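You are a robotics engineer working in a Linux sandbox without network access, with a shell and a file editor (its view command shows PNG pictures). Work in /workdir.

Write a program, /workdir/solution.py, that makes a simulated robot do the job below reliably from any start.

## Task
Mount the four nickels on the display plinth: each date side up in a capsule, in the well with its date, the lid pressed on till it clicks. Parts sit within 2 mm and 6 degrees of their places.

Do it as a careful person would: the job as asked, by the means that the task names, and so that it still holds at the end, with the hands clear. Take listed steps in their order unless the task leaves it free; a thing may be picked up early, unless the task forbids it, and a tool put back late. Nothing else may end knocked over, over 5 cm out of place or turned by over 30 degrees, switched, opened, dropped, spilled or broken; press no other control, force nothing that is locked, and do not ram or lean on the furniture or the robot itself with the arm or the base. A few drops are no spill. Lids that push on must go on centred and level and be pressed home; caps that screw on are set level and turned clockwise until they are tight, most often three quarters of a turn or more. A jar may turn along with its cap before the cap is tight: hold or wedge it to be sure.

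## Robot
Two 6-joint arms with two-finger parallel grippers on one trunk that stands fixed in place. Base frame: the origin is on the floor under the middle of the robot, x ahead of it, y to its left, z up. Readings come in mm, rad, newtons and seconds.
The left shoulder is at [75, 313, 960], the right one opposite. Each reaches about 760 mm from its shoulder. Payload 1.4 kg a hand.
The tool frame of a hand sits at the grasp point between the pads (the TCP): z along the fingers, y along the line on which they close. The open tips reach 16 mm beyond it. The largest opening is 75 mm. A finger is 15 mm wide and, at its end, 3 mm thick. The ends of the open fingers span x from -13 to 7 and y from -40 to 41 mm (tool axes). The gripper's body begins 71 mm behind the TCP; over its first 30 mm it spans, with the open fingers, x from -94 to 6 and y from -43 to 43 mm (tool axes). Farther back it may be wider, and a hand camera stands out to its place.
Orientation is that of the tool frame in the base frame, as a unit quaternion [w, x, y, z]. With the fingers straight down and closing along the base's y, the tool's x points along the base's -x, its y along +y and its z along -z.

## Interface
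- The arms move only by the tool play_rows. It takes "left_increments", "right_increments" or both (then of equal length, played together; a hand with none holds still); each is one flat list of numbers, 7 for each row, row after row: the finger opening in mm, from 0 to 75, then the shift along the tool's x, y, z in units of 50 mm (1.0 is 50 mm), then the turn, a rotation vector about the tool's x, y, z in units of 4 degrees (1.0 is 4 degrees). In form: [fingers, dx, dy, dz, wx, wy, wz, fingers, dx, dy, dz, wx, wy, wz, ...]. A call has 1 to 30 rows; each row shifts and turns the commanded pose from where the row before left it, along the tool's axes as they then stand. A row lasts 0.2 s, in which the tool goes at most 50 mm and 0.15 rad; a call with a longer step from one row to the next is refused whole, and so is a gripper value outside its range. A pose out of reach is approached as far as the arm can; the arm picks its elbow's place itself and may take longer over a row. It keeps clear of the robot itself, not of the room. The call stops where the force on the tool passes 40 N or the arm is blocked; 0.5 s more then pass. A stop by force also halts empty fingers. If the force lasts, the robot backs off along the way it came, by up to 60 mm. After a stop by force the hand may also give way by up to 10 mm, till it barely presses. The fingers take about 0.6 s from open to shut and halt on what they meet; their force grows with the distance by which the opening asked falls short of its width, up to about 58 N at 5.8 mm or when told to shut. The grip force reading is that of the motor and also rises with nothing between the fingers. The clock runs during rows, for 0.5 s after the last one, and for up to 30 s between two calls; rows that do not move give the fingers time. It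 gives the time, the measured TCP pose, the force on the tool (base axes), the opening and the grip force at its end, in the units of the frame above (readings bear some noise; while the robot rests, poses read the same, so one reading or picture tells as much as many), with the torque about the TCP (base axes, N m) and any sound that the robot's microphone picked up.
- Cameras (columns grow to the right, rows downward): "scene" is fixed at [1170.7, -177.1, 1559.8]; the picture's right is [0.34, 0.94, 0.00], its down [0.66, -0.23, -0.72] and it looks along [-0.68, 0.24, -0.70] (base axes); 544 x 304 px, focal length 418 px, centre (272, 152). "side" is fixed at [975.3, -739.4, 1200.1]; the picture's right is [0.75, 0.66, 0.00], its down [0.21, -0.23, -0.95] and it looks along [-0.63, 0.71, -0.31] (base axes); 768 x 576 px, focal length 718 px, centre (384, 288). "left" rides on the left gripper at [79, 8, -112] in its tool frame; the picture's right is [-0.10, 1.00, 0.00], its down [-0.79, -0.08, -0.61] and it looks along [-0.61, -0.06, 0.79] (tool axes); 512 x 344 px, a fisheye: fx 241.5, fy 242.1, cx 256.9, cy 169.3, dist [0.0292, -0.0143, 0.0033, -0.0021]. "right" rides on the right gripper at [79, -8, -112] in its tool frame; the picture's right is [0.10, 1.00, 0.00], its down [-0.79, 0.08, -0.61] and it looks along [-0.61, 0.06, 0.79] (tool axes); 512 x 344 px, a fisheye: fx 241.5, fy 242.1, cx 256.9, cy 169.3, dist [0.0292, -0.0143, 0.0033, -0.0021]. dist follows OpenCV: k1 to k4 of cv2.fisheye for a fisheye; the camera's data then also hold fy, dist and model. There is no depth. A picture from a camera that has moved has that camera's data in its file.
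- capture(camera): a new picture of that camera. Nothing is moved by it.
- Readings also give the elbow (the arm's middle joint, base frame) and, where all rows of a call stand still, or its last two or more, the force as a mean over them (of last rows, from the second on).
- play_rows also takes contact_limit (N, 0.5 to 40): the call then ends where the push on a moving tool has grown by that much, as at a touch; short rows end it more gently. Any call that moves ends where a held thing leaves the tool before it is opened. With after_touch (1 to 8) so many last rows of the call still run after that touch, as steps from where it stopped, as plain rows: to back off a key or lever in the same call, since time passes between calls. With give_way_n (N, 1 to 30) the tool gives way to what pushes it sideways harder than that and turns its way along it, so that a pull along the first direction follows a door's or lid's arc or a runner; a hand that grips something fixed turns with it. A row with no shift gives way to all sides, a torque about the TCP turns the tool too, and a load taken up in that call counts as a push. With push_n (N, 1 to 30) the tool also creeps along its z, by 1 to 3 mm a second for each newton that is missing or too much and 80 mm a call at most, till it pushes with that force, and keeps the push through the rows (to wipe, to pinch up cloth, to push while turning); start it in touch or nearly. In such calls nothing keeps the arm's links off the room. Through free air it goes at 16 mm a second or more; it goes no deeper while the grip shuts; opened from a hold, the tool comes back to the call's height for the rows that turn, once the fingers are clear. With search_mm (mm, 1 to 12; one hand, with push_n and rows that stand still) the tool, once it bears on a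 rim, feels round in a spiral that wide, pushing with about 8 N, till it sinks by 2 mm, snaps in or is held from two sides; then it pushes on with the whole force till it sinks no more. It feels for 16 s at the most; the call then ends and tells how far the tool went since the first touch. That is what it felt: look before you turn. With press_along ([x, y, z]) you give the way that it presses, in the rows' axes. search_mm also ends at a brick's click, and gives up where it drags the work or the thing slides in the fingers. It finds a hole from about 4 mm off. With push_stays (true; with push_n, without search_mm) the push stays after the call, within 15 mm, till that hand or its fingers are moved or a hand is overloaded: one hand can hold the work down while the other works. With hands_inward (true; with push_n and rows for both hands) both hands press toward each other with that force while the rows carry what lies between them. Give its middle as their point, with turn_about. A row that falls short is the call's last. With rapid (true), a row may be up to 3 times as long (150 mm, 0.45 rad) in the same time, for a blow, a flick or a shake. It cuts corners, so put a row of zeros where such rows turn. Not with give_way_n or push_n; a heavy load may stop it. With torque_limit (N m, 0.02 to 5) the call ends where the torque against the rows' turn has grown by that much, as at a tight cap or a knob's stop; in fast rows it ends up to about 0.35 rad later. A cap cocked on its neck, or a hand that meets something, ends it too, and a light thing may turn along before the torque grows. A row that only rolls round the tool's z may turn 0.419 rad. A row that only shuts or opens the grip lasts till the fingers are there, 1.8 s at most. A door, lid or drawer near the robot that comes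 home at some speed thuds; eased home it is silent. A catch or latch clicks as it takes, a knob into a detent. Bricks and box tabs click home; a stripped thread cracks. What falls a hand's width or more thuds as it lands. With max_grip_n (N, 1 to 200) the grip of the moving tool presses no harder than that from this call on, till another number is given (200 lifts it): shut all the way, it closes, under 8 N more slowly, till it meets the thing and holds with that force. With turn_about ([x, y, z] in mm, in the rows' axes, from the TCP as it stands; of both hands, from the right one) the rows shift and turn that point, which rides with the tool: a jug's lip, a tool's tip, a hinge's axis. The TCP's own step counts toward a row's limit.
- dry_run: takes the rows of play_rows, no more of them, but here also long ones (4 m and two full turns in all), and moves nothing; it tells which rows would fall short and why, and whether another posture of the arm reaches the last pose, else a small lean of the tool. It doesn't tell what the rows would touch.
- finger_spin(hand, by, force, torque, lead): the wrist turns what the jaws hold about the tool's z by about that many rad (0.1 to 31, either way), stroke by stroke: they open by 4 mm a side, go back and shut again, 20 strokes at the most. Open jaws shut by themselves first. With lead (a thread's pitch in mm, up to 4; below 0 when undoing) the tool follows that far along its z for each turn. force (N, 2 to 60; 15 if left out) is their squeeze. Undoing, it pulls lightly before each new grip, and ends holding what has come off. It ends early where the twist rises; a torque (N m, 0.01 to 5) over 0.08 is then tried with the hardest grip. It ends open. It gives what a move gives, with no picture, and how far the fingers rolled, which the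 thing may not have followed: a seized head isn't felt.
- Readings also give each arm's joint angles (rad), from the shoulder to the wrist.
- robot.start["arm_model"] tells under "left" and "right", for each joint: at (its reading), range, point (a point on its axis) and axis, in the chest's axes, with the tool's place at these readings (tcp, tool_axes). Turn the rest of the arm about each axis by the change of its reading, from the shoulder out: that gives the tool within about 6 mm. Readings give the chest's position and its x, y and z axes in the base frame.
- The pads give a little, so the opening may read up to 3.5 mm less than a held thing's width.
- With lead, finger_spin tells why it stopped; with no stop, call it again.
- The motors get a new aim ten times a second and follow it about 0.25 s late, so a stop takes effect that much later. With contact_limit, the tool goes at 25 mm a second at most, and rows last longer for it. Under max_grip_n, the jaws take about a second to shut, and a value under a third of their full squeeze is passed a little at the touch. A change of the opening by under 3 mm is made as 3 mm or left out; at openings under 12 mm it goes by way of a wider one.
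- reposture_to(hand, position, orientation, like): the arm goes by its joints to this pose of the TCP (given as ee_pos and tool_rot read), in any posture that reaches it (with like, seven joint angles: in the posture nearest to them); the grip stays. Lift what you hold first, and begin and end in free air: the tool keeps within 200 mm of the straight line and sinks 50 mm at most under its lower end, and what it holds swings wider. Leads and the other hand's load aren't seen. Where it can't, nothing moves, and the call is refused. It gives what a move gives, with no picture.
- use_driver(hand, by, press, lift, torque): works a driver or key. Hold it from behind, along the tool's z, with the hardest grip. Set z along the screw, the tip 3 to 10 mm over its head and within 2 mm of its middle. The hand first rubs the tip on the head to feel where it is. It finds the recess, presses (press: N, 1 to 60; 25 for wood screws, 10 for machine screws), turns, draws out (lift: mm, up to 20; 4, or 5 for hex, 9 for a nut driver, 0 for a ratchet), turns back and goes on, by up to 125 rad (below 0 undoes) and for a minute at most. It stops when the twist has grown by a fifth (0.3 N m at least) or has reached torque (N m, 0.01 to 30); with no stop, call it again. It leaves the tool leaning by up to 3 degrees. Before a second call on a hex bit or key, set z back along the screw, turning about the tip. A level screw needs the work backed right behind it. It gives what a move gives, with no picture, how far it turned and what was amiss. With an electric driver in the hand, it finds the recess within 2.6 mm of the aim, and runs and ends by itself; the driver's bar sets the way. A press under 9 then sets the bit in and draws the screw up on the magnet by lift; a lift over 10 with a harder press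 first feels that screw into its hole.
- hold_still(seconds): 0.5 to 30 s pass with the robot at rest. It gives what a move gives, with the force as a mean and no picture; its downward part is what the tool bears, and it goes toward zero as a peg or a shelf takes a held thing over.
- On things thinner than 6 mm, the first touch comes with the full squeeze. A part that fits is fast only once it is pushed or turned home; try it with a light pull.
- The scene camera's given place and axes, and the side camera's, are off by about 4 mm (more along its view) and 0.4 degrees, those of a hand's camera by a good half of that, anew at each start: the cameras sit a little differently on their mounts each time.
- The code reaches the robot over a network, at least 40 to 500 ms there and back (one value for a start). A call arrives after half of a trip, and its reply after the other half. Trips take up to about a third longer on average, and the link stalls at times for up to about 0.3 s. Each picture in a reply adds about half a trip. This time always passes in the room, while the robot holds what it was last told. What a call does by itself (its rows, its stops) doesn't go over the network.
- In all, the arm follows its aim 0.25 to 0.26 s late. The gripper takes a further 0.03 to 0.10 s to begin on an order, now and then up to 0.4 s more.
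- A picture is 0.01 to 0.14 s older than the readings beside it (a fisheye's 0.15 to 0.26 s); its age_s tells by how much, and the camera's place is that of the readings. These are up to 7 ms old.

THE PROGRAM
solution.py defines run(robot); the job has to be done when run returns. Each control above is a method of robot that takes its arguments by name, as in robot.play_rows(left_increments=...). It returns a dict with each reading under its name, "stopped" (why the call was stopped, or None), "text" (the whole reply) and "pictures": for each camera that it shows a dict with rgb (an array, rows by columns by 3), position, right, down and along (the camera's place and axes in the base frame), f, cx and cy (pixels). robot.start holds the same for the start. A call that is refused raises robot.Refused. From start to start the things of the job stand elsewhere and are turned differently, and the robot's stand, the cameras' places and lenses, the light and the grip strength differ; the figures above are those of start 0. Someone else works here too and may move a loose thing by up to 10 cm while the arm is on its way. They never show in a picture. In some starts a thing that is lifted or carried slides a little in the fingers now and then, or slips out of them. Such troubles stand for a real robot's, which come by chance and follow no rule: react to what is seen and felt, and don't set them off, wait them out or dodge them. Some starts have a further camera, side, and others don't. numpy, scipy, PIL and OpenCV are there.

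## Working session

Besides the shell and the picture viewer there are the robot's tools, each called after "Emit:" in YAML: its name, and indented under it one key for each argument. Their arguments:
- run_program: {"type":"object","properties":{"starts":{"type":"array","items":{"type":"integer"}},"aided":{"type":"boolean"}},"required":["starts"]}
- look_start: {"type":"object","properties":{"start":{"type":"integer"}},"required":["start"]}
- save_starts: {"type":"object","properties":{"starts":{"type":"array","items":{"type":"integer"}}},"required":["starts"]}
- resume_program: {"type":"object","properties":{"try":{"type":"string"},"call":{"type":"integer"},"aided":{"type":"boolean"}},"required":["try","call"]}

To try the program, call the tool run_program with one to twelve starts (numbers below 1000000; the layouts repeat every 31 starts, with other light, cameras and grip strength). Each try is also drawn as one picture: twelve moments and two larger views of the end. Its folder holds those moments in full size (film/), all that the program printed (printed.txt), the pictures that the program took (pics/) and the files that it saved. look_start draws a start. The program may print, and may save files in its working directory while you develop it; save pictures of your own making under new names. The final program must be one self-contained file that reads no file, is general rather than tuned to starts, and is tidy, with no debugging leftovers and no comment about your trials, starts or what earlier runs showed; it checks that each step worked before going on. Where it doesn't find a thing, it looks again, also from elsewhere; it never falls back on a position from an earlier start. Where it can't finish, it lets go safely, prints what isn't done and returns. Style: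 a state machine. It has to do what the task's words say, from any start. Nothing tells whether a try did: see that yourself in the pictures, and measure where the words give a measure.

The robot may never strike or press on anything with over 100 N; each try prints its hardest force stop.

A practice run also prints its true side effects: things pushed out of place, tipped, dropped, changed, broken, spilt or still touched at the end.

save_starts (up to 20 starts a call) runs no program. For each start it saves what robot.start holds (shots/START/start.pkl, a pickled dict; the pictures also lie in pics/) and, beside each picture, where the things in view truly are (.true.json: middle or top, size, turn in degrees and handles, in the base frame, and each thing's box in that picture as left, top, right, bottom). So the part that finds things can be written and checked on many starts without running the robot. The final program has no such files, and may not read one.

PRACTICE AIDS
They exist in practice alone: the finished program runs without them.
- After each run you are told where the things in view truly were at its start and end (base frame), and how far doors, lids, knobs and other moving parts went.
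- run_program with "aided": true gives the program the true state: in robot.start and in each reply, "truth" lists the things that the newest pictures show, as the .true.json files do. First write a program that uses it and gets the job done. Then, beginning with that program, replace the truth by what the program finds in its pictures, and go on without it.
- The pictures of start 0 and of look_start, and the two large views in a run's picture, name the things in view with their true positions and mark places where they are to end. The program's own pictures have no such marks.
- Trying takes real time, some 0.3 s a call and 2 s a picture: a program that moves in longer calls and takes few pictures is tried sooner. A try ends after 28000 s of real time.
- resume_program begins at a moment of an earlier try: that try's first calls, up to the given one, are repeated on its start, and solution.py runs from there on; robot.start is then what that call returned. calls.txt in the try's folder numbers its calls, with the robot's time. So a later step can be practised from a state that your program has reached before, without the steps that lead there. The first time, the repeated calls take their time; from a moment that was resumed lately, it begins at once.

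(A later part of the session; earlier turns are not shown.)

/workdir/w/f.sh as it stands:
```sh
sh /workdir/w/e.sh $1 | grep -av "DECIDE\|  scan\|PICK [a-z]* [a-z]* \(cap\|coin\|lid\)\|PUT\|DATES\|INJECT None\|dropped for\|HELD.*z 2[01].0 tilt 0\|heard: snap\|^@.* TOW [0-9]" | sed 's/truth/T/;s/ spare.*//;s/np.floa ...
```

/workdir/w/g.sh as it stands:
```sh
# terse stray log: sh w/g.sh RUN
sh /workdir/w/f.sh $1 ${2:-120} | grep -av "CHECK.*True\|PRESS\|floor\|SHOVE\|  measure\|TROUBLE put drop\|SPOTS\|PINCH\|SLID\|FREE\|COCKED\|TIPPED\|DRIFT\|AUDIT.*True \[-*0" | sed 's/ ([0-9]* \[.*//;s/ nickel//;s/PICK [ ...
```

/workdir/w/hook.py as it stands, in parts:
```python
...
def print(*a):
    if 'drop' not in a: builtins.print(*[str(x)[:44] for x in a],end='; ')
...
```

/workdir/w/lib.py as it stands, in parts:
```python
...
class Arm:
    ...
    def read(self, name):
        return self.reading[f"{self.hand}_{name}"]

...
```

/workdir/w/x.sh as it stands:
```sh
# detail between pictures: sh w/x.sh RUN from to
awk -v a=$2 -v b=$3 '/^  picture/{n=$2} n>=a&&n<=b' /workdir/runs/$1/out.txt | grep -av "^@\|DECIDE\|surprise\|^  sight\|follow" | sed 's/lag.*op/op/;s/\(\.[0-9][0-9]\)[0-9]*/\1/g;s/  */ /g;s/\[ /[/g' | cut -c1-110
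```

```bash
cd /workdir; for s in 10 13 22 24 25 26 29 32; do sh w/g.sh 061_start$s | sed 's/#[0-9]* DOWN [^;]*; //g;s/f0\.[0-9][FT]; //g;s/ *play [lr] [^;]*;//g;s/stopped in row \([0-9]*\)[^;]*;/LOST \1;/g;s/\(INJECT well.\{150\}\).*/\1/;s/ \[[-0-9. ]*\] [0-9.]* \(True\|False\)/ \1/g' | cut -c1-900; done
```

```text
== /workdir/runs/061_start10; 
#26 INJECT coin coin [-18. 19.]; #28 FOUND [341.9 75.2 12.2] T old [345 70 777] t50; #29 SIZE coin left False -4.7 5.3 15.0 0.5 T old [345 70 777] t50; #33 H 20.1 T old [345 70 777] t50; #37 SIZE coin left True 32.6 32.6 -26.0 2.0 T old [364 255 761] t0; #39 H 20.1 T old [364 255 761] t0; #39 REGAINED ([364 255 761] 0); #39 ! put LOST 13; the commanded pose is now the measured ; #41 FOUND [461.5 167.9 -1.5] T old [466 163 761] t0; #42 SIZE coin left True 0.8 12.6 0.0 1.2 T old [466 163 761] t0; #45 H 20.1 T old [466 163 761] t0; #45 ! set_down LOST 12; the commanded pose is now the meas; #48 FOUND [371.8 257.4 -1.9] T old [377 253 761] t0; #49 SIZE coin left True 19.4 19.4 -26.0 2.0 T old [377 253 761] t0; #52 H 19.7 T old [377 253 761] t0; #52 REGAINED ([377 253 761] 0); 
#52 INJECT coin plinth [34. 6.]; #54 FOUND [459.9 83.3 16.8] T old [465 84 779] t0; #55 SIZE coin left True 50.0 50.0 -26.0 2.0 T old [465 84 779] t0; #57 H 19.7 T old [465 84 779] t0; #57 ! pick_stray LOST 6; the commanded pose is now the mea; #60 FOUND [458.7 86.4 16] T old [464 87 779] t0; #61 SIZE coin left True 50.0 50.0 -26.0 2.0 T old [464 87 779] t0; #63 H 19.7 T old [464 87 779] t0; #63 REGAINED ([464 87 779] 0); 
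#89 INJECT coin coin [47. 49.]; #91 FOUND [364.9 4.7 -1.1] T dark war [364 0 761] t0; #92 SIZE coin left True 0.0 10.3 15.0 -0.5 T dark war [364 0 761] t0; #95 H 20.1 T dark war [364 0 761] t0; #99 SIZE coin left True 33.4 33.4 -26.0 2.0 T dark war [365 260 761] t0; #101 H 20.1 T dark war [365 260 761] t0; #103 SIZE coin left True 28.0 28.0 -26.0 2.0 T dark war [412 -9 761] t0; #105 H 19.7 T dark war [412 -9 761] t0; #105 REGAINED ([412 -9 761] 0); 
#106 INJECT well; #109 FOUND [427.0 62.5 13.6] T dark war [431 64 776] t0; #111 FISH [-3.1 -3.1 0.] T dark war z 16.0 t0 [3.5 3.3]; #112 R[2.6 1.6 0.][-1.1 5.1 -1.2];

== /workdir/runs/061_start13; 
#45 INJECT coin coin [35. 15.]; #47 FOUND [472.4 40.1 11] T modern [476 33 777] t55; #48 SIZE coin left False -3.1 3.0 0.0 0.5 T modern [476 33 777] t55; #50 ! fetch the left arm does not reach [473. 37. 791.]; #54 SIZE coin left False -3.0 3.0 0.0 0.5 T modern [476 33 777] t55; #56 ! fetch the left arm does not reach [474. 38. 796.]; #60 SIZE coin left False -3.8 5.1 15.0 0.5 T modern [476 33 777] t55; #63 H 19.8 T modern [476 33 777] t55; #67 SIZE coin left True 44.0 44.0 -26.0 2.0 T modern [578 282 761] t0; #70 H 20.0 T modern [578 282 761] t0; #70 REGAINED ([578 282 761] 0); 
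#71 INJECT well; #74 FOUND [580.8 109.3 14.4] T modern [592 99 776] t0; #76 FISH [-0.7 -5.1 0.] T modern z 16.0 t0 [0.1 4.7]; #77 R[2.9 -2.1 0.][-0.7 -6.6 -1.6]; #78
#88 INJECT coin plinth [-11. 58.]; #90 FOUND [523.6 104.5 1.4] T modern [537 93 761] t0; #91 SIZE coin left True 1.2 9.0 30.0 0.0 T modern [537 93 761] t0; #95 H 0.0 T modern [537 93 761] t0; #95 ! fetch the coin is not gripped; #98 FOUND [532.0 102.0 2.2] T modern [546 91 761] t0; #99 SIZE coin left True 0.0 0.0 -26.0 2.0 T modern [546 91 761] t0; #100 R[-14.4 24.9 0.][-15.6 22.8 -0]; #101 SIZE coin left True 10.7 14.0 0.0 -2.0 T modern [536 112 761] t0; #103 H 20.0 T modern [536 112 761] t0; #103 REGAINED ([536 112 761] 0); 

== /workdir/runs/061_start22; 
#16 INJECT capsule capsule [-7. 20.]; #18 FOUND [397.3 182.1 18.8] T cap [397 181 787] t0; #19 SIZE capsule left True -6.4 3.4 15.0 -1.5 T cap [394 170 780] t0; #24 H 30.4 T cap [394 170 780] t0; #28 SIZE capsule left True 17.6 17.6 -26.0 2.0 T cap [391 72 763] t0; #30 H 30.1 T cap [391 72 763] t0; #30 REGAINED ([391 72 763] 0); 
#39 INJECT coin plinth [11. -42.]; #43 FOUND [351.6 37.3 1.4] T dark war [351 41 765] t154; #44 SIZE coin left False -10.3 3.0 15.0 -0.5 T dark war [351 41 765] t154; #47 H 19.8 T dark war [351 41 765] t154; #51 SIZE coin left True 17.9 17.9 -26.0 2.0 T dark war [508 229 761] t180; #53 H 19.8 T dark war [508 229 761] t180; #68 FOUND [308.3 -72.3 11.8] T dark war [351 -111 761] t0; #71 ! size_up the coin is not seen from near; #76 FOUND [351.3 -114.6 -4.2] T dark war [351 -111 761] t0; #77 SIZE coin left True 14.2 14.2 -26.0 2.0 T dark war [351 -111 761] t0; #80 H 19.8 T dark war [351 -111 761] t0; #80 REGAINED ([351 -111 761] 0); 
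#81 INJECT well; #84 FOUND [500.7 69.4 13] T dark war [494 79 776] t0; #86 FISH [3.3 -3.6 0.] T dark war z 16.0 t0 [-3.4 3.3]; #88 R[-2.8 -1.8 0.][-7.1 -2.2 -0.6]; #

== /workdir/runs/061_start24; 
#35 INJECT coin coin [-81. 2.]; #41 FOUND [394.0 186.6 10.5] T shiny [396 195 776] t48; #43 SIZE coin left False -5.1 3.3 0.0 0.2 T shiny [396 195 776] t48; #46 H 20.1 T shiny [396 195 776] t48; #50 SIZE coin left True 28.1 28.1 -26.0 2.0 T shiny [506 201 761] t0; #53 H 20.1 T shiny [506 201 761] t0; #53 REGAINED ([506 201 761] 0); 
#54 INJECT well; #68 FOUND [381.3 81.9 8.2] T modern [406 89 780] t0; #71 ! size_up the coin is not seen from near; #86 ! seek the coin is not found; #100 ! seek the
#104 INJECT capsule capsule [24. 9.]; #106 FOUND [414.6 344.3 8.3] T cap [410 354 779] t34; #107 SIZE capsule left False -1.2 6.8 0.0 -0.2 T cap [410 354 779] t34; #114 H 30.4 T cap [410 354 779] t34; #119 SIZE capsule left True 31.3 31.3 -26.0 2.0 T cap [506 208 763] t0; #121 H 30.1 T cap [506 208 763] t0; #121 REGAINED ([506 208 763] 0); 
#130 INJECT coin plinth [-25. -13.]; #136 FOUND [513.9 50.5 11.4] T dark war [511 60 779] t0; #137 SIZE coin left True 8.5 8.5 -26.0 2.0 T dark war [511 60 779] t0; #139 H 19.8 T dark war [511 60 779] t0; 

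== /workdir/runs/061_start25; 
#15 INJECT capsule coin [-70. 31.]; #17 FOUND [407.1 177.0 -3.8] T cap [408 184 763] t0; #18 SIZE capsule left True -6.5 15.4 15.0 -0.2 T cap [408 184 763] t0; #22 H 30.4 T cap [408 184 763] t0; #26 SIZE capsule left True 13.4 13.4 -26.0 2.0 T cap [487 256 763] t0; #28 H 30.4 T cap [487 256 763] t0; #28 REGAINED ([487 256 763] 0); 
#35 INJECT coin plinth [-42. 49.]; #37 FOUND [413.3 73.3 1.2] T old [420 71 761] t0; #38 SIZE coin left True 0.0 0.0 -26.0 2.0 T old [420 71 761] t0; #39 R[0. 40. 0.][0.3 38.3 0.7]; #41 SIZE coin left True 0.0 5.9 30.0 0.0 T old [424 107 761] t0; #44 H 19.9 T old [424 107 761] t0; #48 SIZE coin left True 19.5 19.5 -26.0 2.0 T old [488 250 761] t0; #50 H 19.9 T old [488 250 761] t0; #50 REGAINED ([488 250 761] 0); 
#51 INJECT well; #55 FOUND [363.2 101.7 11.5] T modern [360 104 775] t39; #56 SIZE coin left False -9.9 1.7 0.0 -2.0 T modern [360 104 775] t39
#65 INJECT coin coin [-21. 6.]; #69 FOUND [465.2 71.1 13.5] T old [468 72 776] t0; #71 FISH [-5.0 5.2 0.] T old z 16.0 t0 [4.7 -5.2]; #72 R[-4.6 -2.0 0.][-6.1 0.1 -1.3]; #73 FISH [-4.9 4.5 0.] T old z 16.0 t0 [5.6 -4.9]; #75 R[-4.1 -2.1 0.][-6.1 0.5 -1.4]; #76 FISH [-4.7 4.2 0.] T old z 16.0 t0 [5.3 -4.]; #77 R[-3.9 -2.1 0.][-5.6 -0.9 -1.4]; #78 FISH [-4.9 4.4 0.] T old z 16.0 t0 [5.6 -4.9]; #80 R[-4.1 -2.2 0.][-5.5 -0.8 -1.3]; #85 H 0.3 T old z 16.0 t0 [5.6 -4.9]; #85 ! fish the coin is not gripped; #89 FOUND [467.1 72.3 12.1] T old [468 73 776] t0; #90 ! check the coin does not sit in its place; #92 SIZE coin left False 30.9 23.1 0.0 -0.7 T old [468 73 776] t0; #96 H 0.0 T old [468 73 776] t0; #96 ! fetch the coin is not gripped; #99 FOUND [467.5 72.8 12.5] T old [469 75 776] t0; #101 SIZE coin left False 30.9 23.1 0.0 -0.7 T old [469 75 776] t0; #105 H 0.0 T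 old [469 75 776] t0; #105 

== /workdir/runs/061_start26; 
#20 INJECT capsule plinth [-8. -41.]; #22 FOUND [513.3 25.4 4.4] T cap [519 28 773] t46; #23 SIZE capsule right False 0.0 0.0 -26.0 2.0 T cap [519 28 773] t46; #24 R[19.2 33.2 0.][19.1 32.0 0.5]; #25 SIZE capsule right True 7.3 21.2 30.0 -0.7 T cap [529 54 763] t0; #27 H 30.1 T cap [529 54 763] t0; #27 REGAINED ([529 54 763] 0); 
#34 INJECT coin coin [-8. 43.]; #36 FOUND [369.3 39.5 6.5] T old [374 37 761] t0; #37 SIZE coin right False 0.0 8.6 15.0 0.5 T old [374 37 761] t0; #42 H 20.0 T old [374 37 761] t0; #46 SIZE coin right True 50.0 50.0 -26.0 2.0 T old [573 -160 761] t0; #48 H 19.8 T old [573 -160 761] t0; #48 ! pick_stray LOST 6; the commanded pose is now the me; #51 FOUND [565.7 -156.8 6.8] T old [574 -149 761] t0; #52 SIZE coin right True 50.0 50.0 -26.0 2.0 T old [574 -149 761] t0; #54 H 20.0 T old [574 -149 761] t0; #54 REGAINED ([574 -149 761] 0); 
#55 INJECT well; #59 FOUND [532.7 -47.2 15.3] T old [541 -38 776] t0; #61 FISH [2.6 -4.9 -0.] T old z 16.0 t0 [-3. 5.6]; #62 R[-1.6 3.5 -0.][-5.3 2.3 -1.2]; #63 FISH
#78 INJECT coin plinth [115. -31.]; #80 FOUND [381.0 14.8 1.9] T old [388 20 761] t180; #81 SIZE coin right True 0.0 9.1 30.0 0.7 T old [388 20 761] t180; #84 H 20.0 T old [388 20 761] t180; #88 SIZE coin right True 50.0 50.0 -26.0 2.0 T old [572 -160 761] t180; #90 H 19.8 T old [572 -160 761] t180; #100 FOUND [556.8 -166.8 2.5] T old [565 -161 761] t0; #101 SIZE coin right True 47.6 47.6 -26.0 2.0 T old [565 -161 761] t0; #103 H 20.0 T old [565 -161 761] t0; #103 REGAINED ([565 -161 761] 0); 
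#111 INJECT lid lid [-21. 7.]; #117 FOUND [415.9 -229.6 22.8] T lid [426 -227 782] t10; #118 SIZE lid right True 3.8 6.9 0.0 -0.2 T lid [426 -227 782] t10; #121 H 34.3 T lid [426 -227 782] t10; #125 SIZE lid right True -1.5 15.7 0.0 -1.7 T lid [447 -103 762] t0; #128 H 34.0 T lid [447 -103 762] t0; #132 SIZE lid right True 42.9 42.9 -26.0 2.0 T lid [561 -155 762] t0; 

== /workdir/runs/061_start29; 
#13 INJECT capsule capsule [32. 25.]; #19 FOUND [421.5 258.3 14.5] T cap [420 256 780] t0; #22 REGAINED ([420 256 780] 0); 
#29 INJECT coin plinth [7. -6.]; #31 FOUND [540.8 -20.6 11.3] T dark war [529 -20 776] t180; 
#41 INJECT coin plinth [-33. -60.]; #43 FOUND [488.6 62.9 1.8] T old [481 60 761] t0; #44 SIZE coin left True 0.0 6.7 30.0 0.0 T old [481 60 761] t0; #47 H 19.8 T old [481 60 761] t0; #51 SIZE coin left True 28.7 28.7 -26.0 2.0 T old [553 221 761] t0; #54 H 20.1 T old [553 221 761] t0; #54 REGAINED ([553 221 761] 0); 
#55 INJECT well; #72 ! seek the coin is not found; #88 ! seek the coin is not found; 
#91 INJECT capsule plinth [-75. -58.]; #94 FOUND [503.2 98.2 -4.2] T cap [498 100 763] t0; #95 SIZE capsule left True 0.0 5.0 30.0 0.0 T cap [498 100 763] t0; #99 H 30.4 T cap [498 100 763] t0; #103 SIZE capsule left True 28.3 28.3 -26.0 2.0 T cap [559 248 763] t0; #105 H 30.4 T cap [559 248 763] t0; #105 REGAINED ([559 248 763] 0); 
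#113 INJECT coin coin [-82. 2.]; #115 FOUND [406.5 90.5 8.2] T shiny [404 92 776] t41; #116 SIZE coin left False -6.6 3.4 0.0 0.2 T shiny [404 92 776] t41; #119 H 19.5 T shiny [404 92 776] t41; #123 SIZE coin left True 20.6 20.6 -26.0 2.0 T shiny [478 119 761] t0; #126 H 19.8 T shiny [478 119 761] t0; 

== /workdir/runs/061_start32; 
#16 INJECT capsule capsule [-61. -21.]; #18 FOUND [358.7 126.3 -3.8] T cap [366 125 763] t0; #19 SIZE capsule right True -0.4 7.2 30.0 -0.2 T cap [366 125 763] t0; #23 H 30.4 T cap [366 125 763] t0; #27 SIZE capsule right True 43.3 43.3 -26.0 2.0 T cap [512 -205 763] t0; #29 H 29.8 T cap [512 -205 763] t0; #29 REGAINED ([512 -205 763] 0); 
#38 INJECT capsule plinth [12. 0.]; #40 FOUND [477.4 -12.1 15.9] T cap [485 -13 781] t0; #41 SIZE capsule right True 14.4 14.4 -26.0 2.0 T cap [485 -13 781] t0; #43 H 30.4 T cap [485 -13 781] t0; #43 REGAINED ([485 -13 781] 0); 
#51 INJECT coin plinth [23. -1.]; #66 CHECK coin False [-0.0 0.1 0.] T shiny z 19.0 t180 [1. 1.]; #66 ! check the coin is not seen in its place; #81 ! seek the coin is not found; 
#84 INJECT coin plinth [-28. -10.]; #87 FOUND [458.2 23.4 12.2] T dark war [462 23 779] t180; #88 SIZE coin right True 5.1 15.7 0.0 -2.0 T dark war [462 23 779] t180; #90 H 19.8 T dark war [462 23 779] t180; #100 FOUND [506.3 -197.0 -2.7] T dark war [516 -198 761] t0; #102 SIZE coin right True 50.0 50.0 -26.0 2.0 T dark war [516 -198 761] t0; #105 H 19.8 T dark war [516 -198 761] t0; #105 REGAINED ([516 -198 761] 0); 
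#106 INJECT well; #109 FOUND [497.0 -80.0 12.6] T dark war [498 -82 776] t0; #111 FISH [-2.1 4.0 0.] T dark war z 16.0 t0 [2. -3.]; #112 R[2.8 1.5 0.][3.2 -1.2 -0.9];
#125 INJECT coin coin [61. 35.]; #131 FOUND [380.0 -63.9 3.6] T dark war [388 -63 765] t23; #132 SIZE coin right False -0.5 5.5 15.0 0.2 T dark war [388 -63 765] t23; #135 H 19.8 T dark war [388 -63 765] t23; #139 SIZE coin right True 50.0 50.0 -26.0 2.0 T dark war [517 -191 761] t0; #142 H 19.8 T dark war [516 -191 761] t0; 
```

```bash
cd /workdir; python - <<'E'
import glob,re
for f in sorted(glob.glob('runs/061*/out.txt')):
    L=open(f).read().split('\n');st=None
    for i,l in enumerate(L):
        if l.startswith('@'): st=l.split()[-1];n=0
        if l.startswith('DRIFT'): n+=1
        if l.startswith('HELD') and st=='pick_stray' and 'nickel' in l:
            lost=any('left the tool' in x for x in L[i+1:i+3])
            print(f[14:-8],n,re.sub(r' +',' ',l[5:]).split('truth')[0],'LOST' if lost else '',end=' | ')
E
```

```text
1 2 [-1.72 0. 0.32] 19.8   | 10 1 [-1.83 0. 0.02] 20.1   | 10 2 [-0.61 0. -0.02] 19.7   | 10 1 [-2.48 0. 0.16] 19.7  LOST | 10 1 [-2.62 0. 0.44] 19.7   | 10 1 [-2.37 0. 0.03] 20.1   | 10 1 [-2.07 0. 0.29] 19.7   | 10 1 [-1.86 0. 0.29] 19.7   | 11 1 [-1.16 0. 0.25] 19.8   | 13 2 [-1.57 0. -0.19] 20.0   | 13 2 [0.73 0. 0. ] 20.0   | 13 1 [-1.56 0. 0.48] 20.0   | 22 1 [-2.08 0. 0.05] 19.8   | 22 2 [-0.35 0. 0.05] 19.8   | 24 2 [-1.3 0. 0.25] 20.1   | 24 1 [-2.52 0. 0.18] 19.8   | 25 1 [-0.82 0. -0.42] 19.9   | 25 1 [-2.47 0. 0.03] 19.9   | 26 1 [-1.67 0. 0.27] 19.8  LOST | 26 1 [-2.23 0. 0.02] 20.0   | 26 2 [-0.26 0. 0.1 ] 20.0   | 26 1 [-1.79 0. -0.04] 19.8   | 26 1 [-1.25 0. 0.09] 20.0   | 29 2 [-1.62 0. -0.07] 20.1   | 29 2 [-1.77 0. 0.13] 19.8   | 32 1 [-1.76 0. -0.1 ] 19.8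   | 32 2 [-1.13 0. 0.12] 19.8   | 32 2 [-0.06 0. -0.14] 19.8   | 32 2 [0.55 0. 0.24] 19.8   | 9 1 [-1.14 0. 0.28] 19.8  LOST | 9 1 [-1.32 0. 0.09] 19.8   | 
```

```bash
cd /workdir; sh w/x.sh 061_start29 31 33 | grep -av "measure\|  scan\| scan" | cut -c1-150|head -20; grep -a -A6 "^FOUND \[540" runs/061_start29/out.txt | cut -c1-150;  for s in 10 13 26 32; do sh w/g.sh 061_start$s | grep -a "INJECT well" | sed 's/ *play [lr] [^;]*;//g' | cut -c1-900; done
```

```text
 picture 31
 locate coin 158 0.91 [0.38 0.26 -0.7 ] [-0.26 0.12 -0.08] [0.04 0. -0.01 0. ]
 locate plinth 428 0.99 [0.01 0.25 -0. ] [-0.17 0.01 0.01] [0.26 -0.01 -0.11 -0.1 ]
FOUND [540.82 -20.66 11.36] truth dark war nickel [529.0, -20.0, 776.0] tilt 180
PICK capsule left capsule [-28. 30. 17.] spare 203.91
 play l 276.6 tip [414.78 197.59 807.32] op 41.9 0.1 
 picture 32
 locate capsule 293 0.99 [-0.16 0.24 -0.52] [-1.25 -0.08 0.45] [-0.01 0. 0.09 -0.16]
 play l 280.9 tip [415.71 200.79 789.15] op 41.9 0.1 
MISS [0.88 1.59 -0.85]
 picture 33
 locate capsule 288 0.99 [-0.77 0.33 0.12] [-0.02 -0.06 -0.06] [-0.03 0. 0.08 -0.09]
MISS [1.64 1.26 -0.97]
 play l 285.3 tip [416.85 198.98 778.06] op 41.9 0.1 
MISS [-0.13 -0.01 -0.74]
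FOUND [540.82 -20.66  11.36] truth dark war nickel [529.0, -20.0, 776.0] tilt 180
DECIDE [575, 588] [15, 8, 31, 67]
@ 107 pick
PICK capsule left capsule [-28.  30.  17.] spare 203.91
  play l 276.6 tip [414.78 197.59 807.32] lag [-7.  -9.9  3.4 -6.8 -1.2 -1.9] F [1.2, -2.3, 0.0] op 41.9 0.1 
  picture 32
  locate capsule 293 0.99 [-0.16  0.24 -0.52] [-1.25 -0.08  0.45] [-0.01  0.    0.09 -0.16]
#106 INJECT well; #109 FOUND [427.0 62.5 13.6] T dark war [431 64 776] t0; #111 FISH [-3.1 -3.1 0.] T dark war z 16.0 t0 [3.5 3.3]; #112 R[2.6 1.6 0.][-1.1 5.1 -1.2]; #113 FISH [-1.2 -3.6 -0.] T dark war z 16.0 t0 [1.6 2.9]; #114 R[1.4 2.3 -0.][-3.5 3.4 -2.1]; #115 FISH [-0.0 -1.9 -0.] T dark war z 16.0 t0 [-0.2 1.5]; #116 R[0.3 1.3 -0.][-3.3 4.8 -2.1]; #117 FISH [0.2 -1.0 -0.] T dark war z 16.0 t0 [-0. 0.5]; #119 DOWN [-2.9 -0.5 -1.2]; #119 H 19.7 T dark war z 16.0 t0 [-0. 0.5]; #121 SIZE coin left [411.9 -5.7 0.] 0.0 True 22.0 22.0 -26.0 2.0 T dark war [417 -3 761] t0; f0.5F; f0.5F; #123 H 19.7 T dark war [417 -3 761] t0; 
#71 INJECT well; #74 FOUND [580.8 109.3 14.4] T modern [592 99 776] t0; #76 FISH [-0.7 -5.1 0.] T modern z 16.0 t0 [0.1 4.7]; #77 R[2.9 -2.1 0.][-0.7 -6.6 -1.6]; #78 FISH [-0.8 -1.5 0.] T modern z 16.0 t0 [1.1 0.7]; #79 R[0.6 -1.0 0.][-3.9 -2.0 -1.9]; #80 FISH [-1.0 0.1 0.] T modern z 16.0 t0 [0.7 -0.6]; #82 DOWN [-2.9 -0.8 -1.6]; #82 H 19.8 T modern z 16.0 t0 [0.7 -0.6]; #85 SIZE coin left [573.7 289.7 0.] 0.0 True 50.0 50.0 -26.0 2.0 T modern [585 281 761] t0; f0.7F; f0.7F; f0.7F; #88 H 20.0 T modern [585 281 761] t0; #88 REGAINED ([585 281 761] 0); 
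#55 INJECT well; #59 FOUND [532.7 -47.2 15.3] T old [541 -38 776] t0; #61 FISH [2.6 -4.9 -0.] T old z 16.0 t0 [-3. 5.6]; #62 R[-1.6 3.5 -0.][-5.3 2.3 -1.2]; #63 FISH [2.2 -3.0 -0.] T old z 16.0 t0 [-2.9 3.6]; #65 R[-1.3 2.2 -0.][-3.8 -0.4 -1.1]; #66 FISH [1.2 -1.8 -0.] T old z 16.0 t0 [-1.7 1.6]; #67 R[-0.8 1.3 -0.][-5.1 2.3 -1.6]; #68 FISH [1.0 -1.1 0.] T old z 16.0 t0 [-1.7 1.6]; #69 R[-0.7 0.8 0.][-3.8 1.8 -1.7]; #72 DOWN [-1.8 -2.0 -0.8]; #72 H 19.8 T old z 16.0 t0 [-0.7 0.7]; #75 SIZE coin right [561.8 -162.4 0.] 0.0 True 50.0 50.0 -26.0 2.0 T old [570 -155 761] t0; f0.5F; f0.5F; f0.5F; #78 H 20.0 T old [570 -155 761] t0; #78 REGAINED ([570 -155 761] 0); 
#106 INJECT well; #109 FOUND [497.0 -80.0 12.6] T dark war [498 -82 776] t0; #111 FISH [-2.1 4.0 0.] T dark war z 16.0 t0 [2. -3.]; #112 R[2.8 1.5 0.][3.2 -1.2 -0.9]; #113 FISH [-0.6 1.6 0.] T dark war z 16.0 t0 [1. -1.]; #115 R[1.1 0.4 0.][2.1 -2.9 -0.8]; #116 FISH [-0.0 0.1 0.] T dark war z 16.0 t0 [0. 1.]; #119 DOWN [-0.8 -0.6 1.9]; #119 H 19.8 T dark war z 16.0 t0 [0. 1.]; #122 SIZE coin right [496.7 -205.9 0.] 0.0 True 44.4 44.4 -26.0 2.0 T dark war [506 -203 761] t0; f0.5F; f0.5F; f0.5F; #125 H 19.8 T dark war [506 -203 761] t0; #125 REGAINED ([506 -203 761] 0); 
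```

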